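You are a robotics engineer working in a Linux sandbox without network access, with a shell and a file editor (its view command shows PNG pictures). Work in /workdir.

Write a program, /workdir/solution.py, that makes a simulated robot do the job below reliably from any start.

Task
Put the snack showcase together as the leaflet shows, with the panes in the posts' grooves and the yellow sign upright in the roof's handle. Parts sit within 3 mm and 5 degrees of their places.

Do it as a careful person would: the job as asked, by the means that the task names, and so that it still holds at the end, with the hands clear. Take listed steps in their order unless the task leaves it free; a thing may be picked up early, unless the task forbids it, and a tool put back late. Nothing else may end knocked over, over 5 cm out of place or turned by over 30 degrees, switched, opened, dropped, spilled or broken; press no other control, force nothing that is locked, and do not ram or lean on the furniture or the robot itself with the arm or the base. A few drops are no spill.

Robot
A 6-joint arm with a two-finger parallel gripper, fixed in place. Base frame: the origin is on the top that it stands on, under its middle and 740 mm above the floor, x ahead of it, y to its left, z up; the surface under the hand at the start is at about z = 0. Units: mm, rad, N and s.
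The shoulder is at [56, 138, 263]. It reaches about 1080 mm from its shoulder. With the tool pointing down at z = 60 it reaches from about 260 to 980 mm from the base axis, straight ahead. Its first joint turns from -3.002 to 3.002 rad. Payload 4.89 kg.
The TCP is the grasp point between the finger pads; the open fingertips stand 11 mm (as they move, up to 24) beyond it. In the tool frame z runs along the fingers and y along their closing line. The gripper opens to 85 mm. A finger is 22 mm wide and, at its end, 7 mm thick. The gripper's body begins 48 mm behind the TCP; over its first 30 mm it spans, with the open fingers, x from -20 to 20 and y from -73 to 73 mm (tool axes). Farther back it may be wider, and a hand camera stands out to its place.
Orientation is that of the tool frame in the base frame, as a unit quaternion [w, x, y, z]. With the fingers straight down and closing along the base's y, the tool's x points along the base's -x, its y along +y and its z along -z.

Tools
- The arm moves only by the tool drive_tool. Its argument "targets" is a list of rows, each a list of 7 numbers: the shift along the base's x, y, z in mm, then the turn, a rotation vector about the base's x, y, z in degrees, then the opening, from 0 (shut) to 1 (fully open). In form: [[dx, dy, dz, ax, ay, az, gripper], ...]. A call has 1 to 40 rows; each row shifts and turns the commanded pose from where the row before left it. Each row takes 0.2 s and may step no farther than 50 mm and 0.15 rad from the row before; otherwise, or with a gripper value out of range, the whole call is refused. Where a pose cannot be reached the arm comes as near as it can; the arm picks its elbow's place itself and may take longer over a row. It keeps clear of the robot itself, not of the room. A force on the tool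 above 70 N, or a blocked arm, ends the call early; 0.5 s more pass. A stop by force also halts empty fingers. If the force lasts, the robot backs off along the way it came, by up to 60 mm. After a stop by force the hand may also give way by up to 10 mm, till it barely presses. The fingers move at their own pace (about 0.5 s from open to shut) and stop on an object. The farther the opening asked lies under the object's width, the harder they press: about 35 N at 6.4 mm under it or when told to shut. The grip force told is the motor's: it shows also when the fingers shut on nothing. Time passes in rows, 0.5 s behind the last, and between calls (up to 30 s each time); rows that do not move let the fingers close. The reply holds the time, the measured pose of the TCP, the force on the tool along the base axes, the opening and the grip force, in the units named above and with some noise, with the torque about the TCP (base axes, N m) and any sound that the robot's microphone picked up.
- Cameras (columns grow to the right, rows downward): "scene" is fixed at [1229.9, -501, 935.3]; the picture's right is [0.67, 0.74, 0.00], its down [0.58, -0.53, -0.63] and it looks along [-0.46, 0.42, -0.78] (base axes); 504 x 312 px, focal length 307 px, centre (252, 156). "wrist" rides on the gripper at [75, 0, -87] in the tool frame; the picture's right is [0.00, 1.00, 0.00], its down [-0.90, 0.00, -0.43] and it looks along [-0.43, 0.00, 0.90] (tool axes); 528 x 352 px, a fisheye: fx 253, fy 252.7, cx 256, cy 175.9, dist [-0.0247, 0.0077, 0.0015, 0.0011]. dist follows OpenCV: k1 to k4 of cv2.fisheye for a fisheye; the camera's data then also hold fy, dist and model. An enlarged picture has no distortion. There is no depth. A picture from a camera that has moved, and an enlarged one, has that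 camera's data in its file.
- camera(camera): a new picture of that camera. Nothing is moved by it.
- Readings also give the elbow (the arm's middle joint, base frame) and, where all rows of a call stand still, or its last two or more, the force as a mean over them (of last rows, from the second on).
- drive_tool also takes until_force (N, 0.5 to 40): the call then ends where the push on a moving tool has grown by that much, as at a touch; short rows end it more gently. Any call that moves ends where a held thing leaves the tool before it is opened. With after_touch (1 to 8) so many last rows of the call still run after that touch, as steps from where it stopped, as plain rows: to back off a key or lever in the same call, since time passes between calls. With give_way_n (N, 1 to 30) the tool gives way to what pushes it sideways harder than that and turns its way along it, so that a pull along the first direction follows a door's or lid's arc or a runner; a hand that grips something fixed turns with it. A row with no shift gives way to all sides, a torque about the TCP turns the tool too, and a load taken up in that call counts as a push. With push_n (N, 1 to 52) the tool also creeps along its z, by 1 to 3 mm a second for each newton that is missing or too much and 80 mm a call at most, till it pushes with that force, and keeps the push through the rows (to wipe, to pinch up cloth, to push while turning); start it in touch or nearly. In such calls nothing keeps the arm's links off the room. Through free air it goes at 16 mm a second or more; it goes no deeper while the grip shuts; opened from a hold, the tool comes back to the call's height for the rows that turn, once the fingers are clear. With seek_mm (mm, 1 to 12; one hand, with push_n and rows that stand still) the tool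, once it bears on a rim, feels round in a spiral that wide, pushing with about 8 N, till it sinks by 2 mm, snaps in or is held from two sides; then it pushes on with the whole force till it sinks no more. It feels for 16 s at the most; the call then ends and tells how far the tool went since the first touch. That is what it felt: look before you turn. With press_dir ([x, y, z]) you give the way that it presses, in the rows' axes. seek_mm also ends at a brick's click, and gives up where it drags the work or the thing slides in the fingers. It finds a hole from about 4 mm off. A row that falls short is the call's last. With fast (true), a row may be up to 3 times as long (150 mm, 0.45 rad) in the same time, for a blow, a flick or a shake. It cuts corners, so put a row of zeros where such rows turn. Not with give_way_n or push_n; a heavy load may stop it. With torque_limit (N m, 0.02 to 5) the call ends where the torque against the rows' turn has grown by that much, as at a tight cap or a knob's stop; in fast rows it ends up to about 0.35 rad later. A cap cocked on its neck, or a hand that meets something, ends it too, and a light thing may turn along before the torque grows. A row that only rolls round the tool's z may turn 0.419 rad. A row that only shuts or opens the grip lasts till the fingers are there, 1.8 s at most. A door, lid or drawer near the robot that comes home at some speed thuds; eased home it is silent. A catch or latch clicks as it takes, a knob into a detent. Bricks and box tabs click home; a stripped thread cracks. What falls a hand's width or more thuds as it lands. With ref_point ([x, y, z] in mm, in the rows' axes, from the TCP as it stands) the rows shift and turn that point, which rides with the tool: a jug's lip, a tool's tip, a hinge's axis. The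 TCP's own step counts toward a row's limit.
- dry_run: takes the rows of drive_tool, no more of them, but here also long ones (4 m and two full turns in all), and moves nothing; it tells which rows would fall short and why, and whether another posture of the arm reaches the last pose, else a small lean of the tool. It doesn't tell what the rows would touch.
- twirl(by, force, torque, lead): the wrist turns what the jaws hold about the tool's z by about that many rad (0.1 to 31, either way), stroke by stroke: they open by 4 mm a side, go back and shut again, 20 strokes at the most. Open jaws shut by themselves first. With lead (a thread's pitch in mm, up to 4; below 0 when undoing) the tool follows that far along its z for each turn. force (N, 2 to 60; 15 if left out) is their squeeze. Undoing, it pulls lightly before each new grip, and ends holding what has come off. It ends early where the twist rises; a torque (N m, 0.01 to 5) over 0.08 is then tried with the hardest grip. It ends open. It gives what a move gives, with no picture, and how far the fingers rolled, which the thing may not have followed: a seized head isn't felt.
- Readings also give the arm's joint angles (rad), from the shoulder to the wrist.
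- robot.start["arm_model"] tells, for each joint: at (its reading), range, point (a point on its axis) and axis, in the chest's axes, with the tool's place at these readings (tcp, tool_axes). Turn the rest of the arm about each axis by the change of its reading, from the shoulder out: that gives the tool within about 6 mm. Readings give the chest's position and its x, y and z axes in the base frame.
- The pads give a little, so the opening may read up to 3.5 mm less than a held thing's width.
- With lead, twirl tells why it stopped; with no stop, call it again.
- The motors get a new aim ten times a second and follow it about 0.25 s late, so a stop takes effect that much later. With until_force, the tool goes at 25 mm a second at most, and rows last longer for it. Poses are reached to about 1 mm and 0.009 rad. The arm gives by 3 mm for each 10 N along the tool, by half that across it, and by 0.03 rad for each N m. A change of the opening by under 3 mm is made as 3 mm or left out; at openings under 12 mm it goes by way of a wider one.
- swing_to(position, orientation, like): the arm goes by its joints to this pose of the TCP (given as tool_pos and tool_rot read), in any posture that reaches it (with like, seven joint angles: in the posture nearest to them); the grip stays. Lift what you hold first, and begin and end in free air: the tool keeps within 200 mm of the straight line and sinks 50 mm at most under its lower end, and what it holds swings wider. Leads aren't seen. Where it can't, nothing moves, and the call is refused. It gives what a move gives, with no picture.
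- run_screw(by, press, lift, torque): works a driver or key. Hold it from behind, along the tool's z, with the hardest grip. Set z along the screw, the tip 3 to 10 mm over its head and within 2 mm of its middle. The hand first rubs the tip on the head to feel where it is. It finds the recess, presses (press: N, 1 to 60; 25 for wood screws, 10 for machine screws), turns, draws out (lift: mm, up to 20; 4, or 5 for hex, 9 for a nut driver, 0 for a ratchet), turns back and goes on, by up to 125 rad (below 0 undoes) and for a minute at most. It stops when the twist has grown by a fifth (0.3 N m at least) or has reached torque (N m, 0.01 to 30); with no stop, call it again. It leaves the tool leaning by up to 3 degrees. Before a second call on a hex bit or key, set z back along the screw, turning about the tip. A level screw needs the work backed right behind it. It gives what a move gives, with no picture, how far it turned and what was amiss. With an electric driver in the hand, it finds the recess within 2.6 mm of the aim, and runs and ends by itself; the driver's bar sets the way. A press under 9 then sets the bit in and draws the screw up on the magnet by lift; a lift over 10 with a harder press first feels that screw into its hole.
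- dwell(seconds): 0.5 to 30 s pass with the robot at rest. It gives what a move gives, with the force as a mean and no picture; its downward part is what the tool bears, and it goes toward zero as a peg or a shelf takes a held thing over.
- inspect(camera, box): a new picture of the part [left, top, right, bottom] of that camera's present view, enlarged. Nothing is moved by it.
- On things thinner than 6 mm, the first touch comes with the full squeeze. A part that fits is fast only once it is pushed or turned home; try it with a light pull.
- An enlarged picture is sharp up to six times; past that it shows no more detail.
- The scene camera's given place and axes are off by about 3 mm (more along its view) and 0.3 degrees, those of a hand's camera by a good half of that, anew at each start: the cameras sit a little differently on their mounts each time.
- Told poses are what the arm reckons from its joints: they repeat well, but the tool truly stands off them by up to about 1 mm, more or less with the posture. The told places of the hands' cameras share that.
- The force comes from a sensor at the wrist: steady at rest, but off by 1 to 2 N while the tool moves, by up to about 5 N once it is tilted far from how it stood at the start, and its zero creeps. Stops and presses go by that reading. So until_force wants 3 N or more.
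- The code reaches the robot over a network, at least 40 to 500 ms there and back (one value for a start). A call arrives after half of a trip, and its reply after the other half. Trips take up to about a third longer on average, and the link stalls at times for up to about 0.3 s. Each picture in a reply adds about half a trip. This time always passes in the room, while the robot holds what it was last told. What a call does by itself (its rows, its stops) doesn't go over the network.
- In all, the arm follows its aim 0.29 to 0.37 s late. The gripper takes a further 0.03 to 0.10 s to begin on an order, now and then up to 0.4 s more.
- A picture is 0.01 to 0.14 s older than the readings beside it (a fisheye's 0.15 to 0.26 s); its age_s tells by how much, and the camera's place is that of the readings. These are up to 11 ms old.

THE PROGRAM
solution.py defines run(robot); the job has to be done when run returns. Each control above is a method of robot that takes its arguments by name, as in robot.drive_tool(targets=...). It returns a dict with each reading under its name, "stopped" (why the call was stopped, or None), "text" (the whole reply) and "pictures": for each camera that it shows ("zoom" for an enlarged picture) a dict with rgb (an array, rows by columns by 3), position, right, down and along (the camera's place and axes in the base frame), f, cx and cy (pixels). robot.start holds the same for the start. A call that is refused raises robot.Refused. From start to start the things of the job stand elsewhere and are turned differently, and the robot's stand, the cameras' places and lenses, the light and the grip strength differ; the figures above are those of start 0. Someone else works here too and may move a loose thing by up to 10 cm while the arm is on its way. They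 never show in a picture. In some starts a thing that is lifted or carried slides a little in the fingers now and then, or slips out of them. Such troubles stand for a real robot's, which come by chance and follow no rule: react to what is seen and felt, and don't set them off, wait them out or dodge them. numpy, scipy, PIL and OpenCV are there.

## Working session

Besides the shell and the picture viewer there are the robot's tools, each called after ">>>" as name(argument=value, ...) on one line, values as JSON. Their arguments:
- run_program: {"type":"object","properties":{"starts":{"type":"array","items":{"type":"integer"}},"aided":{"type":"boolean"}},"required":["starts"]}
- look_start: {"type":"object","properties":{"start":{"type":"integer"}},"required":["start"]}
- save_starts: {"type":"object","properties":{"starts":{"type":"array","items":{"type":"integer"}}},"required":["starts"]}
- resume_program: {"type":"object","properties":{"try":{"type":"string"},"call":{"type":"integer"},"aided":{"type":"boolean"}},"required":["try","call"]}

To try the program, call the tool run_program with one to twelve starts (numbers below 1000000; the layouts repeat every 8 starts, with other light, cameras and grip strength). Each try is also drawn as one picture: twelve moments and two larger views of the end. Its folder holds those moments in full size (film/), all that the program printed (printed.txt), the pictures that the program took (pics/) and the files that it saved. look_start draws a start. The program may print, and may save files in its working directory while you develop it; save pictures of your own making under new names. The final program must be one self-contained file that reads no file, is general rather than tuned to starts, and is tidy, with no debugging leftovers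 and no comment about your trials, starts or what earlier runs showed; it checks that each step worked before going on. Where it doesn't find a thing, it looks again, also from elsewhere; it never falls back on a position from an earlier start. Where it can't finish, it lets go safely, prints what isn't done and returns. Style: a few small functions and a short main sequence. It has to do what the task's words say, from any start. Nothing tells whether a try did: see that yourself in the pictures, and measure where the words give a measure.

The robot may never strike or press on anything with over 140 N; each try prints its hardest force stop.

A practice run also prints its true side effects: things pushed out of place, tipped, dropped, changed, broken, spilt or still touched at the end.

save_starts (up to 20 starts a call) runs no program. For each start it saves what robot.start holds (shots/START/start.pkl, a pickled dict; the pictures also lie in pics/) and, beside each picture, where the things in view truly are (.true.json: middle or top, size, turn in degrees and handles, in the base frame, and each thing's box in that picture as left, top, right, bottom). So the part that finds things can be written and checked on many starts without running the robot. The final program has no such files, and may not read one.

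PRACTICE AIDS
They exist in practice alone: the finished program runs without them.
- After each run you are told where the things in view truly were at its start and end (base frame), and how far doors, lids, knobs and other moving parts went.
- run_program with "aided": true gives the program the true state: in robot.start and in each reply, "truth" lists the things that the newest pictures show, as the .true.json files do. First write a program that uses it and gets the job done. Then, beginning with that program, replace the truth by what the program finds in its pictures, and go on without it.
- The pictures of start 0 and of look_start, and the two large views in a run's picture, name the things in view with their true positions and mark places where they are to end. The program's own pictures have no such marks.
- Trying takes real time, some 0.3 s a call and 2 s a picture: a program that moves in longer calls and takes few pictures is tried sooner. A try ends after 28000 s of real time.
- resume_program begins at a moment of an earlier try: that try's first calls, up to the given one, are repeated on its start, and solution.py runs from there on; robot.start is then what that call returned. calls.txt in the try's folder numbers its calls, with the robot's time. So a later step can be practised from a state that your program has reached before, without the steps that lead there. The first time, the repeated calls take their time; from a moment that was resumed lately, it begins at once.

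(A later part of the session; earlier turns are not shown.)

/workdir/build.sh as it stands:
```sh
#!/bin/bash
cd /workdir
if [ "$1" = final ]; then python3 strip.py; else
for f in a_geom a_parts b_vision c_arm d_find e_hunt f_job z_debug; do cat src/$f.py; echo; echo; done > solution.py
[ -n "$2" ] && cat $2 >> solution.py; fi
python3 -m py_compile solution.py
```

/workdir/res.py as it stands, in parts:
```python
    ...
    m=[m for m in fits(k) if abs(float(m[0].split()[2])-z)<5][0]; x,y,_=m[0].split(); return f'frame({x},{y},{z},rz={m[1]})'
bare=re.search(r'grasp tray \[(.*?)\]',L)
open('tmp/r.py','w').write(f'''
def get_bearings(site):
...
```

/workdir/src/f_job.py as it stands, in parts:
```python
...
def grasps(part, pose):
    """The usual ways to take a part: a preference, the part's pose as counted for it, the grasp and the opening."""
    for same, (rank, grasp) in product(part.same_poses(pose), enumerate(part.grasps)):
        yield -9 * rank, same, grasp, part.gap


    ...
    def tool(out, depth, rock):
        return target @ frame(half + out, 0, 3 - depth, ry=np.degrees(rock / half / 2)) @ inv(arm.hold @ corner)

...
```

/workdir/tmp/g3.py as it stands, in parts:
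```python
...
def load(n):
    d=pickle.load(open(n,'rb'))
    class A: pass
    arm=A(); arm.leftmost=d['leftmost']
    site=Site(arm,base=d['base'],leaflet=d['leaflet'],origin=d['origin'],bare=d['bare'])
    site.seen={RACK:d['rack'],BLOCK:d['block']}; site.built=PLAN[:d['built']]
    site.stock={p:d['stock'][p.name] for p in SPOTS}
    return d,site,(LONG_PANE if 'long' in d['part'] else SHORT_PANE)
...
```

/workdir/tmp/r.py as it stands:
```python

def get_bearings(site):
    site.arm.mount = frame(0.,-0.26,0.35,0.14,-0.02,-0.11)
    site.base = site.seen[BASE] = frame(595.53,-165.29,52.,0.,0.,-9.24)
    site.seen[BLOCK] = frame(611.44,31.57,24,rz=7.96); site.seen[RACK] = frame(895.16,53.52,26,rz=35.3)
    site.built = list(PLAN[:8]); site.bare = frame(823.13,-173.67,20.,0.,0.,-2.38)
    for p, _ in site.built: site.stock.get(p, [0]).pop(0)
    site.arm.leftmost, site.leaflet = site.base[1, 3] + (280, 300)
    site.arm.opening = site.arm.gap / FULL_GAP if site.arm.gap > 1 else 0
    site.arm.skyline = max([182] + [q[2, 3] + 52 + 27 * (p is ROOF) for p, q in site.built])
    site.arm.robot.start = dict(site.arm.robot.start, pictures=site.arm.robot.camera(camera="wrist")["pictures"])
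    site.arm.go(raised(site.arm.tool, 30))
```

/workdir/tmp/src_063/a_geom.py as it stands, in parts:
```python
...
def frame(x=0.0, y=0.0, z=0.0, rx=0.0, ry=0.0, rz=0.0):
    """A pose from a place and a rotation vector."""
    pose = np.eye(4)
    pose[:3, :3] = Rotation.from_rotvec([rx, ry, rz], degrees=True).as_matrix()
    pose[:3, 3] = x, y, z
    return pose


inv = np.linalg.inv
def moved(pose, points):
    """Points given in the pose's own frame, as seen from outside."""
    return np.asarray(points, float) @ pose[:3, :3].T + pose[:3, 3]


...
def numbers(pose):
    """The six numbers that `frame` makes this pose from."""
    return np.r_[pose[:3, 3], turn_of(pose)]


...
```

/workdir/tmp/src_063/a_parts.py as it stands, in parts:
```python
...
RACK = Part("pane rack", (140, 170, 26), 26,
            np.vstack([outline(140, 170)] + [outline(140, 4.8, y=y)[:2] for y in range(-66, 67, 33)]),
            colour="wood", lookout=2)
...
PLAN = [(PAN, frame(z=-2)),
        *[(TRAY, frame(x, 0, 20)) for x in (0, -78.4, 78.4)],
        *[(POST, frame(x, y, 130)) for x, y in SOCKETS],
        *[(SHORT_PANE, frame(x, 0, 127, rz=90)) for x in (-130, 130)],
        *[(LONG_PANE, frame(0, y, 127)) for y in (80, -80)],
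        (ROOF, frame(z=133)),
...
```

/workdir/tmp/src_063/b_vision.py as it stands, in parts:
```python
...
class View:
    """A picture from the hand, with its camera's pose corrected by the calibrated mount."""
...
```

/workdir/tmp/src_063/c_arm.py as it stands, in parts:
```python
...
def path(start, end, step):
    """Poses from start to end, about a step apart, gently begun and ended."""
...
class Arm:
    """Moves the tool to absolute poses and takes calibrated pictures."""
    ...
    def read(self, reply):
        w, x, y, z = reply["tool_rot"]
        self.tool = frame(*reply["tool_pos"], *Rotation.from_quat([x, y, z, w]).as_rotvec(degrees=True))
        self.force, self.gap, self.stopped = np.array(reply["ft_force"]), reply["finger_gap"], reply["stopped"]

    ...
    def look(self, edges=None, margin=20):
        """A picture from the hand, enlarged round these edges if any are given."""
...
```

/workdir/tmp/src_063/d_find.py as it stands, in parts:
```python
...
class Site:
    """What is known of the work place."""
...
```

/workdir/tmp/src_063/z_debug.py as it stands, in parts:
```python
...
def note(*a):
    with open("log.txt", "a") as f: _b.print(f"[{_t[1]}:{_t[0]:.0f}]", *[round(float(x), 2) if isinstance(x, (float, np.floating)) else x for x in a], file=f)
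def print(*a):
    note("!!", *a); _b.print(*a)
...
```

>>> run_program(starts=[120,121,122,123,124,125,126,127,128,129,130,131])

```text
start 120: the program ran to its end; ended at 1009 s after 558 calls; force stops 0; side effects: none; picture: runs/063_start120/film.png
truly, at the start (base frame, mm): showcase base middle [602.0, -119.0, 29.0], turned -2.0 degrees; water pan middle [397.0, 60.0, 14.0], turned 1.0 degrees; snack tray middle [831.0, -202.0, 10.0], turned 0.0 degrees; snack tray middle [925.0, -163.0, 10.0], turned 3.0 degrees; snack tray middle [1075.0, -170.0, 10.0], turned -12.0 degrees; corner post middle [606.0, 34.0, 84.0], turned -1.0 degrees; corner post middle [666.0, 33.0, 84.0], turned -1.0 degrees; corner post middle [726.0, 31.0, 84.0], turned -1.0 degrees; corner post middle [786.0, 30.0, 84.0], turned -1.0 degrees; short pane middle [939.0, 37.0, 70.0], turned -26.0 degrees; short pane middle [953.0, 67.0, 70.0], turned -26.0 degrees; long pane middle [968.0, 96.0, 70.0], turned -26.0 degrees; long pane middle [982.0, 126.0, 70.0], turned -26.0 degrees; showcase roof middle [271.0, -141.0, 20.0], turned -6.0 degrees; snack sign middle [923.0, 6.0, 36.0], turned -26.0 degrees; post block middle [696.0, 32.0, 12.0], turned -1.0 degrees
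truly, at the end (base frame, mm): showcase base middle [602.0, -119.0, 29.0], turned -2.0 degrees; water pan middle [602.0, -118.0, 36.0], turned -2.0 degrees; snack tray middle [602.0, -119.0, 62.0], turned -2.0 degrees; snack tray middle [525.0, -116.0, 62.0], turned -3.0 degrees; snack tray middle [680.0, -122.0, 62.0], turned -2.0 degrees; corner post middle [476.0, -35.0, 102.0], turned -2.0 degrees; corner post middle [735.0, -44.0, 102.0], turned -2.0 degrees; corner post middle [469.0, -194.0, 102.0], turned -2.0 degrees; corner post middle [729.0, -204.0, 102.0], turned -2.0 degrees; short pane middle [473.0, -115.0, 116.0], turned 88.0 degrees; short pane middle [733.0, -125.0, 116.0], turned 88.0 degrees; long pane middle [908.0, -113.0, 2.0], turned 0.0 degrees; long pane middle [982.0, 126.0, 70.0], turned -26.0 degrees; showcase roof middle [271.0, -141.0, 20.0], turned -6.0 degrees; snack sign middle [923.0, 6.0, 36.0], turned -26.0 degrees; post block middle [696.0, 32.0, 12.0], turned -1.0 degrees
long pane: it has missed a groove
long pane: it slipped out of the fingers
long pane: the hand cannot get at it
long pane: the hand cannot get at it
long pane: the hand cannot get at it
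long pane: the hand cannot get at it
long pane: the hand cannot get at it
the long pane does not go in; not done: long pane, long pane, roof, sign

start 121: the program ran to its end; ended at 851 s after 488 calls; force stops 0; side effects: none; picture: runs/063_start121/film.png
truly, at the start (base frame, mm): showcase base middle [599.0, -116.0, 29.0], turned 2.0 degrees; water pan middle [268.0, -2.0, 14.0], turned 15.0 degrees; snack tray middle [811.0, -232.0, 10.0], turned 6.0 degrees; snack tray middle [917.0, -243.0, 10.0], turned -5.0 degrees; snack tray middle [1079.0, -191.0, 10.0], turned 19.0 degrees; corner post middle [475.0, 49.0, 84.0], turned 1.0 degrees; corner post middle [535.0, 50.0, 84.0], turned 1.0 degrees; corner post middle [595.0, 51.0, 84.0], turned 1.0 degrees; corner post middle [655.0, 53.0, 84.0], turned 1.0 degrees; short pane middle [890.0, -72.0, 70.0], turned -3.0 degrees; short pane middle [892.0, -39.0, 70.0], turned -3.0 degrees; long pane middle [894.0, -6.0, 70.0], turned -3.0 degrees; long pane middle [896.0, 27.0, 70.0], turned -3.0 degrees; showcase roof middle [261.0, -189.0, 20.0], turned 2.0 degrees; snack sign middle [888.0, -107.0, 36.0], turned -3.0 degrees
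truly, at the end (base frame, mm): showcase base middle [599.0, -116.0, 29.0], turned 2.0 degrees; snack tray middle [599.0, -115.0, 62.0], turned 2.0 degrees; snack tray middle [521.0, -117.0, 62.0], turned 1.0 degrees; snack tray middle [678.0, -113.0, 62.0], turned 2.0 degrees; corner post middle [727.0, -32.0, 102.0], turned 2.0 degrees; corner post middle [472.0, -200.0, 102.0], turned 2.0 degrees; corner post middle [731.0, -192.0, 102.0], turned 2.0 degrees; short pane middle [729.0, -111.0, 116.0], turned 92.0 degrees; long pane middle [601.0, -196.0, 116.0], turned 2.0 degrees; showcase roof middle [598.0, -115.0, 192.0], turned 2.0 degrees; snack sign middle [599.0, -115.0, 228.0], turned 2.0 degrees
the showcase is together

start 122: the program ran to its end; ended at 915 s after 490 calls; force stops 0; side effects: none; picture: runs/063_start122/film.png
truly, at the start (base frame, mm): showcase base middle [600.0, -129.0, 29.0], turned 9.0 degrees; water pan middle [262.0, -13.0, 14.0], turned 1.0 degrees; snack tray middle [827.0, -242.0, 10.0], turned 0.0 degrees; snack tray middle [932.0, -235.0, 10.0], turned 1.0 degrees; snack tray middle [1067.0, -223.0, 10.0], turned -11.0 degrees; corner post middle [541.0, 53.0, 84.0], turned -4.0 degrees; corner post middle [601.0, 49.0, 84.0], turned -4.0 degrees; corner post middle [661.0, 46.0, 84.0], turned -4.0 degrees; corner post middle [721.0, 42.0, 84.0], turned -4.0 degrees; short pane middle [958.0, -54.0, 70.0], turned -9.0 degrees; short pane middle [963.0, -22.0, 70.0], turned -9.0 degrees; long pane middle [968.0, 11.0, 70.0], turned -9.0 degrees; long pane middle [973.0, 44.0, 70.0], turned -9.0 degrees; showcase roof middle [271.0, -183.0, 20.0], turned 2.0 degrees; snack sign middle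 [953.0, -89.0, 36.0], turned -9.0 degrees
truly, at the end (base frame, mm): showcase base middle [600.0, -129.0, 29.0], turned 9.0 degrees; snack tray middle [600.0, -129.0, 62.0], turned 9.0 degrees; snack tray middle [523.0, -142.0, 62.0], turned 10.0 degrees; snack tray middle [677.0, -116.0, 62.0], turned 9.0 degrees; corner post middle [715.0, -29.0, 102.0], turned 9.0 degrees; corner post middle [484.0, -229.0, 102.0], turned 9.0 degrees; corner post middle [741.0, -187.0, 102.0], turned 10.0 degrees; short pane middle [471.0, -150.0, 116.0], turned 99.0 degrees; short pane middle [728.0, -107.0, 116.0], turned 99.0 degrees; long pane middle [587.0, -50.0, 116.0], turned 9.0 degrees; long pane middle [613.0, -208.0, 116.0], turned 9.0 degrees; showcase roof middle [599.0, -129.0, 192.0], turned 9.0 degrees; snack sign middle [600.0, -129.0, 228.0], turned 10.0 degrees; post block middle [631.0, 48.0, 12.0], turned -4.0 degrees
the showcase is together

start 123: the program ran to its end; ended at 881 s after 477 calls; force stops 0; side effects: none; picture: runs/063_start123/film.png
truly, at the start (base frame, mm): showcase base middle [613.0, -68.0, 29.0], turned 0.0 degrees; water pan middle [319.0, 50.0, 14.0], turned 6.0 degrees; snack tray middle [816.0, -170.0, 10.0], turned 1.0 degrees; snack tray middle [916.0, -184.0, 10.0], turned -4.0 degrees; snack tray middle [1031.0, -201.0, 10.0], turned -8.0 degrees; corner post middle [578.0, 91.0, 84.0], turned 1.0 degrees; corner post middle [638.0, 93.0, 84.0], turned 1.0 degrees; corner post middle [698.0, 94.0, 84.0], turned 1.0 degrees; corner post middle [758.0, 95.0, 84.0], turned 1.0 degrees; short pane middle [943.0, 21.0, 70.0], turned -31.0 degrees; short pane middle [959.0, 49.0, 70.0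], turned -31.0 degrees; long pane middle [976.0, 78.0, 70.0], turned -31.0 degrees; long pane middle [993.0, 106.0, 70.0], turned -31.0 degrees; showcase roof middle [254.0, -162.0, 20.0], turned 0.0 degrees; snack sign middle [925.0, -9.0, 36.0], turned -31.0 degrees; post block middle [668.0, 93.0, 12.0], turned 1.0 degrees
truly, at the end (base frame, mm): showcase base middle [613.0, -68.0, 29.0], turned 0.0 degrees; snack tray middle [691.0, -67.0, 62.0], turned 180.0 degrees; corner post middle [743.0, 12.0, 102.0], turned 0.0 degrees; corner post middle [742.0, -148.0, 102.0], turned 0.0 degrees; short pane middle [743.0, -67.0, 116.0], turned 90.0 degrees; showcase roof middle [613.0, -67.0, 192.0], turned 0.0 degrees; snack sign middle [614.0, -67.0, 228.0], turned 0.0 degrees
the showcase is together

start 124: the program ran to its end; ended at 984 s after 481 calls; force stops 0; side effects: none; picture: runs/063_start124/film.png
truly, at the start (base frame, mm): showcase base middle [592.0, -176.0, 29.0], turned -9.0 degrees; water pan middle [298.0, -34.0, 14.0], turned -6.0 degrees; snack tray middle [816.0, -262.0, 10.0], turned -5.0 degrees; snack tray middle [915.0, -306.0, 10.0], turned 1.0 degrees; snack tray middle [1040.0, -283.0, 10.0], turned 22.0 degrees; corner post middle [576.0, 28.0, 84.0], turned -3.0 degrees; corner post middle [636.0, 25.0, 84.0], turned -3.0 degrees; corner post middle [696.0, 21.0, 84.0], turned -3.0 degrees; corner post middle [756.0, 18.0, 84.0], turned -3.0 degrees; short pane middle [917.0, -45.0, 70.0], turned -19.0 degrees; short pane middle [927.0, -14.0, 70.0], turned -19.0 degrees; long pane middle [938.0, 18.0, 70.0], turned -19.0 degrees; long pane middle [948.0, 49.0, 70.0], turned -19.0 degrees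; showcase roof middle [254.0, -238.0, 20.0], turned 6.0 degrees; snack sign middle [906.0, -78.0, 36.0], turned -19.0 degrees; post block middle [666.0, 23.0, 12.0], turned -3.0 degrees
truly, at the end (base frame, mm): showcase base middle [592.0, -176.0, 29.0], turned -9.0 degrees; snack tray middle [593.0, -177.0, 62.0], turned -9.0 degrees; snack tray middle [516.0, -165.0, 62.0], turned -9.0 degrees; snack tray middle [670.0, -188.0, 62.0], turned -9.0 degrees; corner post middle [733.0, -117.0, 102.0], turned -9.0 degrees; corner post middle [452.0, -236.0, 102.0], turned -9.0 degrees; corner post middle [709.0, -275.0, 102.0], turned -9.0 degrees; short pane middle [464.0, -156.0, 116.0], turned 81.0 degrees; short pane middle [721.0, -196.0, 116.0], turned 81.0 degrees; long pane middle [605.0, -98.0, 116.0], turned -9.0 degrees; long pane middle [580.0, -255.0, 116.0], turned -9.0 degrees; showcase roof middle [592.0, -177.0, 192.0], turned -9.0 degrees; snack sign middle [592.0, -178.0, 228.0], turned -9.0 degrees; post block middle [666.0, 23.0, 12.0], turned -3.0 degrees
the showcase is together

start 125: the program ran to its end; ended at 924 s after 496 calls; force stops 0; side effects: none; picture: runs/063_start125/film.png
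truly, at the start (base frame, mm): showcase base middle [605.0, -151.0, 29.0], turned 4.0 degrees; water pan middle [283.0, -17.0, 14.0], turned 0.0 degrees; snack tray middle [822.0, -222.0, 10.0], turned -9.0 degrees; snack tray middle [926.0, -222.0, 10.0], turned 1.0 degrees; snack tray middle [1054.0, -192.0, 10.0], turned -1.0 degrees; corner post middle [450.0, 43.0, 84.0], turned -12.0 degrees; corner post middle [508.0, 30.0, 84.0], turned -12.0 degrees; corner post middle [567.0, 18.0, 84.0], turned -12.0 degrees; corner post middle [626.0, 6.0, 84.0], turned -12.0 degrees; short pane middle [937.0, -17.0, 70.0], turned 14.0 degrees; short pane middle [929.0, 15.0, 70.0], turned 14.0 degrees; long pane middle [921.0, 47.0, 70.0], turned 14.0 degrees; long pane middle [914.0, 79.0, 70.0], turned 14.0 degrees; showcase roof middle [243.0, -205.0, 20.0], turned 4.0 degrees; snack sign middle [945.0, -51.0, 36.0], turned 14.0 degrees; leaflet middle [326.0, 229.0, 133.0], turned 8.0 degrees
truly, at the end (base frame, mm): showcase base middle [605.0, -151.0, 29.0], turned 4.0 degrees; snack tray middle [684.0, -145.0, 62.0], turned 4.0 degrees; corner post middle [729.0, -62.0, 102.0], turned 4.0 degrees; corner post middle [482.0, -240.0, 102.0], turned 5.0 degrees; corner post middle [741.0, -221.0, 102.0], turned 4.0 degrees; short pane middle [735.0, -141.0, 116.0], turned 94.0 degrees; long pane middle [612.0, -230.0, 116.0], turned 4.0 degrees; showcase roof middle [605.0, -152.0, 192.0], turned 4.0 degrees; snack sign middle [605.0, -151.0, 228.0], turned 4.0 degrees; post block middle [538.0, 25.0, 12.0], turned -12.0 degrees
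the showcase is together

start 126: the program ran to its end; ended at 926 s after 506 calls; force stops 0; side effects: none; picture: runs/063_start126/film.png
truly, at the start (base frame, mm): showcase base middle [604.0, -165.0, 29.0], turned 4.0 degrees; water pan middle [295.0, -12.0, 14.0], turned 19.0 degrees; snack tray middle [819.0, -289.0, 10.0], turned 6.0 degrees; snack tray middle [927.0, -295.0, 10.0], turned -6.0 degrees; snack tray middle [1055.0, -252.0, 10.0], turned -13.0 degrees; corner post middle [446.0, -16.0, 84.0], turned 7.0 degrees; corner post middle [506.0, -9.0, 84.0], turned 7.0 degrees; corner post middle [565.0, -2.0, 84.0], turned 7.0 degrees; corner post middle [625.0, 5.0, 84.0], turned 7.0 degrees; short pane middle [860.0, -37.0, 70.0], turned -25.0 degrees; short pane middle [874.0, -7.0, 70.0], turned -25.0 degrees; long pane middle [888.0, 23.0, 70.0], turned -25.0 degrees; long pane middle [901.0, 53.0, 70.0], turned -25.0 degrees; showcase roof middle [283.0, -220.0, 20.0], turned 0.0 degrees; snack sign middle [846.0, -69.0, 36.0], turned -25.0 degrees
truly, at the end (base frame, mm): showcase base middle [604.0, -165.0, 29.0], turned 4.0 degrees; snack tray middle [604.0, -165.0, 62.0], turned 4.0 degrees; snack tray middle [526.0, -171.0, 62.0], turned 4.0 degrees; snack tray middle [683.0, -159.0, 62.0], turned 4.0 degrees; corner post middle [728.0, -76.0, 102.0], turned 4.0 degrees; corner post middle [480.0, -254.0, 102.0], turned 4.0 degrees; corner post middle [740.0, -235.0, 102.0], turned 4.0 degrees; short pane middle [734.0, -156.0, 116.0], turned 94.0 degrees; long pane middle [610.0, -245.0, 116.0], turned 4.0 degrees; showcase roof middle [604.0, -165.0, 192.0], turned 4.0 degrees; snack sign middle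 [605.0, -165.0, 228.0], turned 4.0 degrees; post block middle [535.0, -6.0, 12.0], turned 6.0 degrees
tray: it is no longer where it was
the showcase is together

start 127: the program ran to its end; ended at 993 s after 560 calls; force stops 0; side effects: none; picture: runs/063_start127/film.png
truly, at the start (base frame, mm): showcase base middle [595.0, -165.0, 29.0], turned -9.0 degrees; water pan middle [247.0, -17.0, 14.0], turned -21.0 degrees; snack tray middle [822.0, -174.0, 10.0], turned -2.0 degrees; snack tray middle [920.0, -222.0, 10.0], turned 6.0 degrees; snack tray middle [1079.0, -202.0, 10.0], turned 12.0 degrees; corner post middle [522.0, 19.0, 84.0], turned 8.0 degrees; corner post middle [582.0, 28.0, 84.0], turned 8.0 degrees; corner post middle [641.0, 36.0, 84.0], turned 8.0 degrees; corner post middle [701.0, 45.0, 84.0], turned 8.0 degrees; short pane middle [913.0, 29.0, 70.0], turned 35.0 degrees; short pane middle [894.0, 55.0, 70.0], turned 35.0 degrees; long pane middle [875.0, 82.0, 70.0], turned 35.0 degrees; long pane middle [856.0, 109.0, 70.0], turned 35.0 degrees; showcase roof middle [265.0, -212.0, 20.0], turned 1.0 degrees; snack sign middle [933.0, 0.0, 36.0], turned 35.0 degrees; post block middle [611.0, 32.0, 12.0], turned 8.0 degrees
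truly, at the end (base frame, mm): showcase base middle [595.0, -165.0, 29.0], turned -9.0 degrees; snack tray middle [595.0, -165.0, 62.0], turned -10.0 degrees; snack tray middle [518.0, -152.0, 62.0], turned -10.0 degrees; snack tray middle [673.0, -177.0, 62.0], turned -9.0 degrees; corner post middle [480.0, -65.0, 102.0], turned -9.0 degrees; corner post middle [454.0, -223.0, 102.0], turned -9.0 degrees; corner post middle [711.0, -264.0, 102.0], turned -9.0 degrees; short pane middle [468.0, -143.0, 116.0], turned 81.0 degrees; long pane middle [583.0, -243.0, 116.0], turned -9.0 degrees; showcase roof middle [595.0, -165.0, 192.0], turned -9.0 degrees; snack sign middle [595.0, -164.0, 228.0], turned -9.0 degrees; post block middle [611.0, 32.0, 12.0], turned 8.0 degrees
roof: it is no longer where it was
the showcase is together

start 128: the program ran to its end; ended at 1002 s after 504 calls; force stops 0; side effects: none; picture: runs/063_start128/film.png
truly, at the start (base frame, mm): showcase base middle [602.0, -119.0, 29.0], turned -2.0 degrees; water pan middle [397.0, 60.0, 14.0], turned 1.0 degrees; snack tray middle [831.0, -202.0, 10.0], turned 0.0 degrees; snack tray middle [925.0, -163.0, 10.0], turned 3.0 degrees; snack tray middle [1075.0, -170.0, 10.0], turned -12.0 degrees; corner post middle [606.0, 34.0, 84.0], turned -1.0 degrees; corner post middle [666.0, 33.0, 84.0], turned -1.0 degrees; corner post middle [726.0, 31.0, 84.0], turned -1.0 degrees; corner post middle [786.0, 30.0, 84.0], turned -1.0 degrees; short pane middle [939.0, 37.0, 70.0], turned -26.0 degrees; short pane middle [953.0, 67.0, 70.0], turned -26.0 degrees; long pane middle [968.0, 96.0, 70.0], turned -26.0 degrees; long pane middle [982.0, 126.0,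 70.0], turned -26.0 degrees; showcase roof middle [271.0, -141.0, 20.0], turned -6.0 degrees; snack sign middle [923.0, 6.0, 36.0], turned -26.0 degrees; post block middle [696.0, 32.0, 12.0], turned -1.0 degrees
truly, at the end (base frame, mm): showcase base middle [602.0, -119.0, 29.0], turned -2.0 degrees; snack tray middle [602.0, -118.0, 62.0], turned -2.0 degrees; snack tray middle [524.0, -116.0, 62.0], turned -2.0 degrees; snack tray middle [680.0, -122.0, 62.0], turned -2.0 degrees; corner post middle [735.0, -45.0, 102.0], turned -2.0 degrees; corner post middle [469.0, -194.0, 102.0], turned -2.0 degrees; corner post middle [729.0, -204.0, 102.0], turned -2.0 degrees; short pane middle [732.0, -124.0, 116.0], turned 88.0 degrees; long pane middle [606.0, -39.0, 116.0], turned -2.0 degrees; long pane middle [600.0, -199.0, 116.0], turned -2.0 degrees; showcase roof middle [602.0, -119.0, 192.0], turned -2.0 degrees; snack sign middle [602.0, -119.0, 228.0], turned -2.0 degrees; post block middle [696.0, 32.0, 12.0], turned -1.0 degrees
the showcase is together

start 129: the program ran to its end; ended at 945 s after 506 calls; force stops 0; side effects: none; picture: runs/063_start129/film.png
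truly, at the start (base frame, mm): showcase base middle [599.0, -116.0, 29.0], turned 2.0 degrees; water pan middle [268.0, -2.0, 14.0], turned 14.0 degrees; snack tray middle [811.0, -232.0, 10.0], turned 6.0 degrees; snack tray middle [917.0, -244.0, 10.0], turned -5.0 degrees; snack tray middle [1079.0, -192.0, 10.0], turned 19.0 degrees; corner post middle [475.0, 48.0, 84.0], turned 1.0 degrees; corner post middle [535.0, 50.0, 84.0], turned 1.0 degrees; corner post middle [595.0, 51.0, 84.0], turned 1.0 degrees; corner post middle [655.0, 52.0, 84.0], turned 1.0 degrees; short pane middle [890.0, -72.0, 70.0], turned -3.0 degrees; short pane middle [892.0, -39.0, 70.0], turned -3.0 degrees; long pane middle [894.0, -6.0, 70.0], turned -3.0 degrees; long pane middle [896.0, 27.0, 70.0], turned -3.0 degrees; showcase roof middle [261.0, -189.0, 20.0], turned 2.0 degrees; snack sign middle [888.0, -107.0, 36.0], turned -3.0 degrees
truly, at the end (base frame, mm): showcase base middle [599.0, -116.0, 29.0], turned 2.0 degrees; snack tray middle [601.0, -117.0, 62.0], turned 1.0 degrees; snack tray middle [522.0, -119.0, 62.0], turned 1.0 degrees; snack tray middle [678.0, -115.0, 62.0], turned 2.0 degrees; corner post middle [727.0, -32.0, 102.0], turned 2.0 degrees; corner post middle [472.0, -200.0, 102.0], turned 2.0 degrees; corner post middle [732.0, -192.0, 102.0], turned 2.0 degrees; short pane middle [729.0, -112.0, 116.0], turned 92.0 degrees; long pane middle [597.0, -36.0, 116.0], turned 2.0 degrees; long pane middle [603.0, -195.0, 116.0], turned 2.0 degrees; showcase roof middle [599.0, -117.0, 192.0], turned 2.0 degrees; snack sign middle [599.0, -117.0, 228.0], turned 1.0 degrees
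tray: it is no longer where it was
tray: the fingers met something
the showcase is together

start 130: the program ran to its end; ended at 881 s after 487 calls; force stops 0; side effects: none; picture: runs/063_start130/film.png
truly, at the start (base frame, mm): showcase base middle [600.0, -129.0, 29.0], turned 9.0 degrees; water pan middle [262.0, -13.0, 14.0], turned 1.0 degrees; snack tray middle [827.0, -242.0, 10.0], turned 0.0 degrees; snack tray middle [932.0, -235.0, 10.0], turned 1.0 degrees; snack tray middle [1067.0, -223.0, 10.0], turned -11.0 degrees; corner post middle [541.0, 53.0, 84.0], turned -4.0 degrees; corner post middle [601.0, 49.0, 84.0], turned -4.0 degrees; corner post middle [661.0, 46.0, 84.0], turned -4.0 degrees; corner post middle [721.0, 42.0, 84.0], turned -4.0 degrees; short pane middle [958.0, -54.0, 70.0], turned -9.0 degrees; short pane middle [963.0, -22.0, 70.0], turned -9.0 degrees; long pane middle [968.0, 11.0, 70.0], turned -9.0 degrees; long pane middle [973.0, 44.0, 70.0], turned -9.0 degrees; showcase roof middle [271.0, -183.0, 20.0], turned 2.0 degrees; snack sign middle [953.0, -89.0, 36.0], turned -9.0 degrees; post block middle [631.0, 47.0, 12.0], turned -4.0 degrees
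truly, at the end (base frame, mm): showcase base middle [600.0, -129.0, 29.0], turned 9.0 degrees; snack tray middle [600.0, -129.0, 62.0], turned 9.0 degrees; snack tray middle [523.0, -141.0, 62.0], turned 9.0 degrees; snack tray middle [678.0, -117.0, 62.0], turned 9.0 degrees; corner post middle [715.0, -29.0, 102.0], turned 9.0 degrees; corner post middle [484.0, -229.0, 102.0], turned 9.0 degrees; corner post middle [741.0, -187.0, 102.0], turned 9.0 degrees; short pane middle [728.0, -108.0, 116.0], turned 99.0 degrees; long pane middle [613.0, -208.0, 116.0], turned 9.0 degrees; showcase roof middle [599.0, -128.0, 192.0], turned 9.0 degrees; snack sign middle [599.0, -129.0, 228.0], turned 9.0 degrees; post block middle [631.0, 49.0, 12.0], turned -3.0 degrees
the showcase is together

start 131: the program ran to its end; ended at 918 s after 477 calls; force stops 0; side effects: none; picture: runs/063_start131/film.png
truly, at the start (base frame, mm): showcase base middle [613.0, -68.0, 29.0], turned 0.0 degrees; water pan middle [319.0, 50.0, 14.0], turned 6.0 degrees; snack tray middle [816.0, -170.0, 10.0], turned 1.0 degrees; snack tray middle [916.0, -184.0, 10.0], turned -4.0 degrees; snack tray middle [1031.0, -201.0, 10.0], turned -8.0 degrees; corner post middle [578.0, 91.0, 84.0], turned 1.0 degrees; corner post middle [638.0, 93.0, 84.0], turned 1.0 degrees; corner post middle [698.0, 94.0, 84.0], turned 1.0 degrees; corner post middle [758.0, 95.0, 84.0], turned 1.0 degrees; short pane middle [943.0, 21.0, 70.0], turned -31.0 degrees; short pane middle [959.0, 49.0, 70.0], turned -31.0 degrees; long pane middle [976.0, 78.0, 70.0], turned -31.0 degrees; long pane middle [993.0, 106.0, 70.0], turned -31.0 degrees; showcase roof middle [254.0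, -162.0, 20.0], turned 0.0 degrees; snack sign middle [925.0, -9.0, 36.0], turned -31.0 degrees
truly, at the end (base frame, mm): showcase base middle [613.0, -68.0, 29.0], turned 0.0 degrees; snack tray middle [691.0, -68.0, 62.0], turned -180.0 degrees; corner post middle [743.0, 11.0, 102.0], turned 0.0 degrees; corner post middle [482.0, -147.0, 102.0], turned 0.0 degrees; corner post middle [742.0, -148.0, 102.0], turned 0.0 degrees; short pane middle [742.0, -68.0, 116.0], turned 90.0 degrees; long pane middle [612.0, -148.0, 116.0], turned 0.0 degrees; showcase roof middle [613.0, -68.0, 192.0], turned 0.0 degrees; snack sign middle [613.0, -68.0, 228.0], turned 0.0 degrees
water pan: it slipped out of the fingers
the showcase is together
```

```bash
cd /workdir; cat runs/063_start120/printed.txt; sed -n 365,420p runs/063_start120/calls.txt | tr '\n' ';'; ls runs/063_start120/pics | grep png | tail -50 | tr '\n' ' '; ls runs/063_start120
```

```text
long pane: it has missed a groove
long pane: it slipped out of the fingers
long pane: the hand cannot get at it
long pane: the hand cannot get at it
long pane: the hand cannot get at it
long pane: the hand cannot get at it
long pane: the hand cannot get at it
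the long pane does not go in; not done: long pane, long pane, roof, sign
365 659.7 s drive_tool;366 662.8 s drive_tool;367 664.3 s drive_tool;368 665.7 s drive_tool;369 670.6 s drive_tool;370 672.0 s drive_tool;371 672.2 s camera;372 674.2 s drive_tool;373 675.8 s drive_tool;374 678.2 s drive_tool;375 681.0 s drive_tool;376 684.5 s drive_tool;377 686.2 s drive_tool;378 689.9 s drive_tool;379 698.0 s drive_tool;380 702.0 s drive_tool;381 703.8 s drive_tool;382 706.9 s drive_tool;383 708.3 s drive_tool;384 711.3 s drive_tool;385 712.8 s drive_tool;386 714.6 s drive_tool;387 716.5 s drive_tool;388 718.5 s drive_tool;389 720.0 s drive_tool;390 720.2 s inspect;391 720.5 s inspect;392 722.1 s drive_tool;393 723.5 s drive_tool;394 723.7 s inspect;395 724.9 s drive_tool;396 726.4 s drive_tool;397 726.5 s inspect;398 728.1 s drive_tool;399 729.6 s drive_tool;400 729.8 s inspect;401 732.6 s drive_tool;402 734.0 s drive_tool;403 734.2 s inspect;404 738.8 s drive_tool;405 740.3 s drive_tool;406 740.4 s inspect;407 742.2 s drive_tool;408 743.7 s drive_tool;409 743.8 s inspect;410 746.0 s drive_tool;411 747.4 s drive_tool;412 747.6 s inspect;413 749.3 s drive_tool;414 750.8 s drive_tool;415 751.0 s inspect;416 752.5 s drive_tool;417 754.0 s drive_tool;418 754.2 s inspect;419 772.6 s drive_tool;420 774.4 s drive_tool;453_zoom.png 456_zoom.png 459_zoom.png 462_zoom.png 465_zoom.png 468_zoom.png 475_zoom.png 476_zoom.png 478_zoom.png 481_zoom.png 484_zoom.png 487_zoom.png 490_zoom.png 493_zoom.png 496_zoom.png 499_zoom.png 503_zoom.png 509_zoom.png 510_zoom.png 513_zoom.png 516_zoom.png 519_zoom.png 522_zoom.png 526_zoom.png 529_zoom.png 532_zoom.png 535_zoom.png 538_zoom.png 544_zoom.png 545_zoom.png 548_zoom.png 551_zoom.png 555_zoom.png 558_zoom.png 561_zoom.png 564_zoom.png 567_zoom.png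 570_zoom.png 573_zoom.png 580_zoom.png 581_zoom.png 584_zoom.png 587_zoom.png 590_zoom.png 593_zoom.png 596_zoom.png 599_zoom.png 602_zoom.png 605_zoom.png 608_zoom.png calls.txt
film
film.png
pics
printed.txt
solution.py
```

View /workdir/runs/063_start120/film.png

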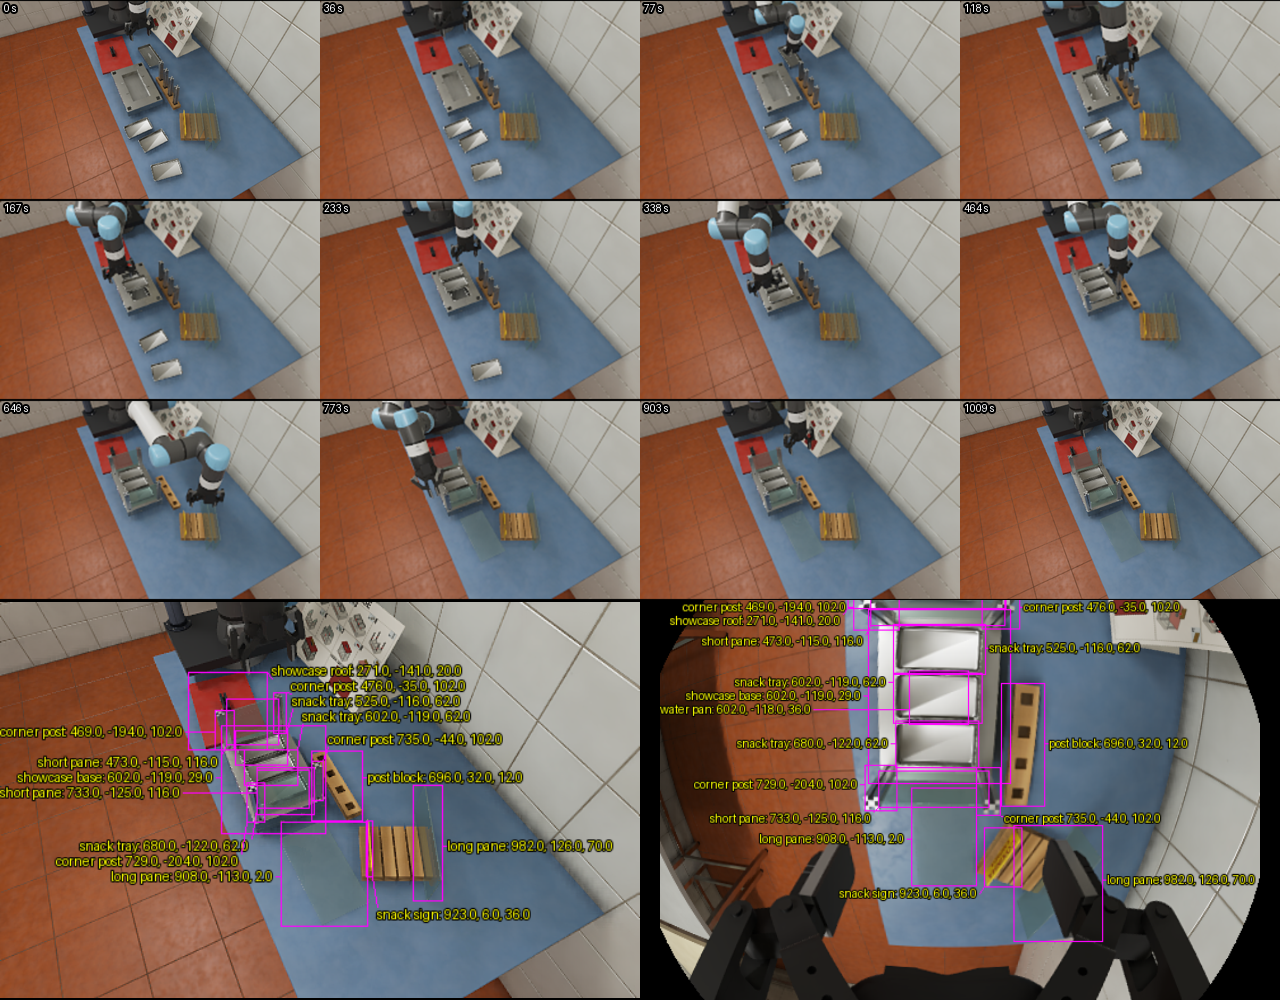

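```bash
cd /workdir && cat dev.py | head -50; cat runs/063_start120/pics/000_wrist.json | head -c 900; echo; ls runs/063_start120/pics | grep png | head -20 | tr '\n' ' '; sed -n 1,60p src/b_vision.py
```

```text
import sys; sys.path.insert(0,'.')
for _f in ('a_geom','a_parts','b_vision','c_arm','d_find','e_hunt','f_job'): exec(open(f'src/{_f}.py').read())
import devtools as dv, json, time
np.set_printoptions(precision=2,suppress=True,linewidth=200)
def truth(s):
    T={}
    for k in range(s%8,16,8):
      for c in ('scene','wrist'):
        for t in json.load(open(f'shots/{k}/pics/000_{c}.true.json'))['things']:
            if t['centre'] not in [u['centre'] for u in T.get(t['name'],[])]: T.setdefault(t['name'],[]).append(t)
    return T
def V(path,mount=np.eye(4),gap=85.3):
    return View(dv.pk(path)[0] if path.endswith('pkl') else dv.load(path),mount,gap)
def overlay(v,edges,pose,sc=2,im=None,col=(255,0,255),boxes=()):
    if im is None: im=cv2.resize(v.lens['rgb'],None,fx=sc,fy=sc,interpolation=cv2.INTER_CUBIC)
    P=moved(pose,dots(edges,3)[0]); P=P[v.shows(P,boxes)]
    for u in v.project(P): cv2.circle(im,tuple(int(round(c*16)) for c in ((u+.5)*sc-.5)),16,col,-1,cv2.LINE_AA,4)
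    return im
import glob,re
def runinfo(d):
    L=open(d+'/log.txt').read()
    return frame(*map(float,re.search(r'mount \[(.*?)\]',L)[1].split()[:6])), frame(*map(float,re.search(r'base \[(.*?)\]',L)[1].split()))

def note(*a): pass
def pic_at(d,pos,zoom=True):
    """the picture(s) of run d taken nearest to this camera position"""
    fs=sorted(glob.glob(f'{d}/pics/*_{"zoom" if zoom else "wrist"}.json')); return [f[:-5]+'.png' for f in fs if np.linalg.norm(np.array(json.load(open(f))['position'])-pos)<1]
def pic_of_fit(d,n):
    """the picture under fitNNN.jpg, by likeness"""
    ref=cv2.imread(f'{d}/fit{n:03d}.jpg'); best=None
    for f in glob.glob(f'{d}/pics/*_zoom.png'):
        im=cv2.imread(f)
        if abs(im.shape[0]*1.5-ref.shape[0])>1 or abs(im.shape[1]*1.5-ref.shape[1])>1: continue
        e=np.abs(cv2.resize(ref,im.shape[1::-1],interpolation=cv2.INTER_AREA).astype(int)-im).mean()
        if best is None or e<best[0]: best=(e,f)
    return best[1]
def pic_of_call(d,n):
    """the picture that call n of run d took"""
    calls=[int(l.split()[0]) for l in open(f'{d}/calls.txt') if l.split()[-1] in ('camera','inspect')]
    fs=[f for f in sorted(glob.glob(f'{d}/pics/*.png')) if not f.split('/')[-1].startswith('000')]
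    return fs[calls.index(n)]
{"position": [404.4, -21.2, 346.2], "right": [0.0009, 1.0, 0.0013], "down": [0.9025, -0.0013, 0.4306], "along": [0.4306, 0.0008, -0.9025], "f": 253.0, "cx": 256.0, "cy": 175.9, "fy": 252.7, "dist": [-0.0247, 0.0077, 0.0015, 0.0011], "model": "fisheye", "age_s": 0.234}
000_scene.png 000_wrist.png 004_wrist.png 008_zoom.png 009_zoom.png 013_zoom.png 017_zoom.png 021_zoom.png 024_zoom.png 029_wrist.png 032_zoom.png 036_wrist.png 040_zoom.png 044_wrist.png 047_zoom.png 052_zoom.png 065_wrist.png 066_zoom.png 076_zoom.png 079_zoom.png # ---------------------------------------------------------------- fitting edge models to pictures

class View:
    """A picture from the hand, with its camera's pose corrected by the calibrated mount."""

    def __init__(self, picture, mount, gap, tool=None):
        told = np.eye(4)
        told[:3] = np.column_stack([picture[key] for key in ("right", "down", "along", "position")])
        self.lens, self.tool = picture, told @ inv(CAMERA) if tool is None else tool
        self.camera, self.hidden = self.tool @ CAMERA @ mount, gripper_boxes(self.tool, gap)
        self.image = cv2.GaussianBlur(np.sqrt(picture["rgb"].astype(np.float32) + 8) * 16, (0, 0), 0.6)

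    def project(self, points):
        """The pixels at which the points appear."""
        lens, (x, y, z) = self.lens, np.moveaxis(moved(inv(self.camera), points), -1, 0)
        if "dist" in lens:
            off_axis = np.maximum(np.hypot(x, y), 1e-9)
            angle = np.arctan2(off_axis, z)
            scale = angle * np.polyval([*lens["dist"][::-1], 1.0], angle ** 2) / off_axis
        else:
            scale = 1 / np.maximum(z, 1e-3)
        across, down = lens["f"] * x * scale, lens.get("fy", lens["f"]) * y * scale
        return np.stack([across + lens["cx"], down + lens["cy"]], -1) - 0.5

    def sample(self, pixels):
        """The colours at these pixels."""
        flat = pixels.reshape(len(pixels), -1, 2).astype(np.float32)
        colours = cv2.remap(self.image, flat, None, cv2.INTER_LINEAR, borderMode=cv2.BORDER_REPLICATE)
        return colours.reshape(*pixels.shape[:-1], 3)

    def shows(self, points, boxes=()):
        """Which points lie inside the picture and behind none of the boxes (pose, low, high)."""
        pixels = self.project(points)
        seen = np.all((pixels > 3) & (pixels < np.array(self.image.shape[1::-1]) - 4), -1)
        for pose, low, high in [*self.hidden, *boxes]:
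            eye, ends = moved(inv(pose), self.camera[:3, 3]), moved(inv(pose), points.reshape(-1, 3))
            cuts = (np.array([low, high]) - eye)[:, None] / (ends - eye + 1e-9)
            seen &= (cuts.min(0).max(-1).clip(0) > cuts.max(0).min(-1).clip(None, 1)).reshape(seen.shape)
        return seen


def gripper_boxes(tool, gap):
    """What of the hand itself can stand in the camera's way."""
    tip, inner = fingertip(gap) + 1, gap / 2 - 1
    boxes = [(tool, (-40, -75, -120), (21, 75, -46))]
    knuckle = np.linspace((inner + 28, tip - 43), (68, -54), 4)
    for side in (tool, tool @ frame(rz=180)):
        boxes += [(side, (-12, inner, -60), (12, inner + 10, tip)),
                  (side, (-12, inner, -60), (12, inner + 19, tip - 12)),
                  (side, (-20, max(inner - 22, min(inner, 10)), -60), (20, inner + 20, tip - 42))]
        boxes += [(side, (-14, inner, -60), (14, y, z)) for y, z in knuckle]
    return boxes


def fingertip(gap):
    """How far the fingertips stand beyond the TCP."""
    return np.sqrt(57.15 ** 2 - (gap / 2 - 5.4) ** 2) - 33.0


def dots(edges, spacing):
```

```bash
cd /workdir && cat > replay.py <<'EOF'
"""replay.py RUN : rebuilds log.txt (mount, base, holders, first tray) of a final-build try from its pictures"""
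import sys, os, glob, shutil, tempfile
sys.path.insert(0,'/workdir'); import devtools as dv
d='/workdir/runs/'+sys.argv[1]
for f in 'a_geom a_parts b_vision c_arm d_find e_hunt f_job z_debug'.split(): exec(open(f'/workdir/src/{f}.py').read())
pics=[f for f in sorted(glob.glob(d+'/pics/*.png')) if not f.split('/')[-1].startswith('000')]
class Fake:
    class Refused(Exception): pass
    def __init__(s):
        p=dv.load(d+'/pics/000_wrist.png'); s.T=View(p,np.eye(4),85).tool; s.gap=85.3
        s.start=dict(s.rep(),pictures={'wrist':p})
    def rep(s):
        x,y,z,w=Rotation.from_matrix(s.T[:3,:3]).as_quat()
        return dict(t=0,tool_pos=s.T[:3,3],tool_rot=[w,x,y,z],ft_force=[0,0,0],finger_gap=s.gap,stopped=None,text='')
    def drive_tool(s,targets,**k):
        for r in targets:
            s.T=s.T.copy(); s.T[:3,:3]=frame(0,0,0,*r[3:6])[:3,:3]@s.T[:3,:3]; s.T[:3,3]+=r[:3]
        return s.rep()
    def pic(s):
        p=dv.load(pics.pop(0)); s.T=View(p,np.eye(4),85).tool; return dict(s.rep(),pictures={'wrist':p,'zoom':p})
    def camera(s,**k): return s.pic()
    def inspect(s,**k): return s.pic()
os.chdir(tempfile.mkdtemp())
site=Site(Arm(Fake())); get_bearings(site)
note("grasp tray", np.array([float(v) for v in sys.argv[2:4]]+[20,0,0,0]))
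shutil.copy('log.txt',d+'/log.txt'); _b.print(open('log.txt').read())
EOF
python3 replay.py 063_start120 831 -202
```

```text
[7:0]   fit1 n=24 [ 601.46 -120.39   52.32] -2.21 d [-4.45 -2.55  0.32 -0.12  0.05 -0.21] sup 0.99
[8:0]   fit2 n=24 [ 601.47 -120.35   52.37] -2.23 d [-4.44 -2.51  0.37 -0.14  0.06 -0.23] sup 0.99
[11:0]   fit3 n=24 [ 603.63 -119.8    52.48] -2.21 d [ 2.14  0.67  0.48  0.    0.   -0.01] sup 1.00
[14:0]   fit4 n=24 [ 601.47 -120.43   52.23] -2.2 d [ 0.   -0.04  0.23 -0.    0.    0.01] sup 0.98
[17:0]   fit5 n=24 [ 600.82 -118.24   52.45] -2.23 d [-0.73  2.13  0.45  0.    0.   -0.03] sup 0.98
[20:0]   fit6 n=6 [603.14 -49.52 221.08] -92.4 d [ 0.91 -1.03  0.21  0.08  0.11 -0.03] sup 0.91
[20:0] mount [0.91 0.87 0.21 0.03 0.07 0.05]
[20:0] base [ 602.28 -119.03   52.      0.      0.     -2.23]
[26:0]   fit7 n=4 [696.38  32.13  24.65] -1.5 d [ 0.28  3.14  0.65  0.03 -0.01  0.5 ] sup 0.84
[32:0]   fit8 n=14 [952.32  65.02  25.67] -26.06 d [ 2.49 -2.1  -0.33  0.44  0.17 -0.06] sup 0.69
[32:0] grasp tray [ 831. -202.   20.    0.    0.    0.]
```

```bash
cd /workdir && python3 res.py 063_start120 10 && sed -i '$d' tmp/r.py && cat > tmp/held.py <<'EOF'

_gb = get_bearings
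def tell(arm, tag, part="long pane"):
    r = arm.robot.camera(camera="scene")
    T = r.get("truth") or []; T = T["things"] if isinstance(T, dict) else T
    for t in T:
        if t["name"] == part and np.linalg.norm(np.array(t["centre"]) - arm.tool[:3, 3]) < 200:
            note("TRUTH", tag, t["centre"], t.get("yaw"), t.get("tilt"), t.get("foot_top_z"), "in tool", moved(inv(arm.tool), t["centre"]), "tool", numbers(arm.tool)[:3], "gap", arm.gap, "F", arm.force)
def get_bearings(site):
    _gb(site)
    arm, part = site.arm, PLAN[len(site.built)][0]
    site.origin = site.seen[RACK] @ site.stock[part].pop(0)
    arm.held, arm.hold, arm.opening = part, inv(part.grasps[0]), 0
    note("expected", moved(arm.hold, (0, 0, -63.5)))
    tell(arm, "start"); arm.look()
    _drive = Arm.drive
    def drive(self, rows, **o):
        try: _drive(self, rows, **o)
        finally: tell(self, f"{len(rows)} rows")
    Arm.drive = drive
def debug_plan(site): return PLAN[len(site.built):len(site.built)+1]
EOF
cat tmp/r.py tmp/held.py > tmp/x3.py; ./build.sh dev tmp/x3.py
```

```text
(no output)
```

>>> resume_program(try="063_start120", call=370, aided=true)

```text
start 120: the program ran to its end; ended at 1066 s after 348 calls; force stops 0; side effects: none; picture: runs/064_start120/film.png
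truly, at the start (base frame, mm): showcase base middle [602.0, -119.0, 29.0], turned -2.0 degrees; water pan middle [397.0, 60.0, 14.0], turned 1.0 degrees; snack tray middle [831.0, -202.0, 10.0], turned 0.0 degrees; snack tray middle [925.0, -163.0, 10.0], turned 3.0 degrees; snack tray middle [1075.0, -170.0, 10.0], turned -12.0 degrees; corner post middle [606.0, 34.0, 84.0], turned -1.0 degrees; corner post middle [666.0, 33.0, 84.0], turned -1.0 degrees; corner post middle [726.0, 31.0, 84.0], turned -1.0 degrees; corner post middle [786.0, 30.0, 84.0], turned -1.0 degrees; short pane middle [939.0, 37.0, 70.0], turned -26.0 degrees; short pane middle [953.0, 67.0, 70.0], turned -26.0 degrees; long pane middle [968.0, 96.0, 70.0], turned -26.0 degrees; long pane middle [982.0, 126.0, 70.0], turned -26.0 degrees; showcase roof middle [271.0, -141.0, 20.0], turned -6.0 degrees; snack sign middle [923.0, 6.0, 36.0], turned -26.0 degrees; post block middle [696.0, 32.0, 12.0], turned -1.0 degrees
truly, at the end (base frame, mm): showcase base middle [602.0, -119.0, 29.0], turned -2.0 degrees; water pan middle [602.0, -118.0, 36.0], turned -2.0 degrees; snack tray middle [602.0, -119.0, 62.0], turned -2.0 degrees; snack tray middle [525.0, -116.0, 62.0], turned -3.0 degrees; snack tray middle [680.0, -122.0, 62.0], turned -2.0 degrees; corner post middle [475.0, -35.0, 102.0], turned -2.0 degrees; corner post middle [735.0, -44.0, 102.0], turned -2.0 degrees; corner post middle [469.0, -194.0, 102.0], turned -2.0 degrees; corner post middle [729.0, -204.0, 102.0], turned -2.0 degrees; short pane middle [473.0, -115.0, 116.0], turned 88.0 degrees; short pane middle [733.0, -125.0, 116.0], turned 88.0 degrees; long pane middle [925.0, -261.0, 2.0], turned 0.0 degrees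; long pane middle [982.0, 126.0, 70.0], turned -26.0 degrees; showcase roof middle [271.0, -141.0, 20.0], turned -6.0 degrees; snack sign middle [923.0, 6.0, 36.0], turned -26.0 degrees; post block middle [696.0, 32.0, 12.0], turned -1.0 degrees
long pane: it has missed a groove
long pane: it slipped out of the fingers
long pane: the hand cannot get at it
long pane: the hand cannot get at it
long pane: the hand cannot get at it
long pane: the hand cannot get at it
long pane: the hand cannot get at it
the long pane does not go in; not done: long pane, long pane, roof, sign
```

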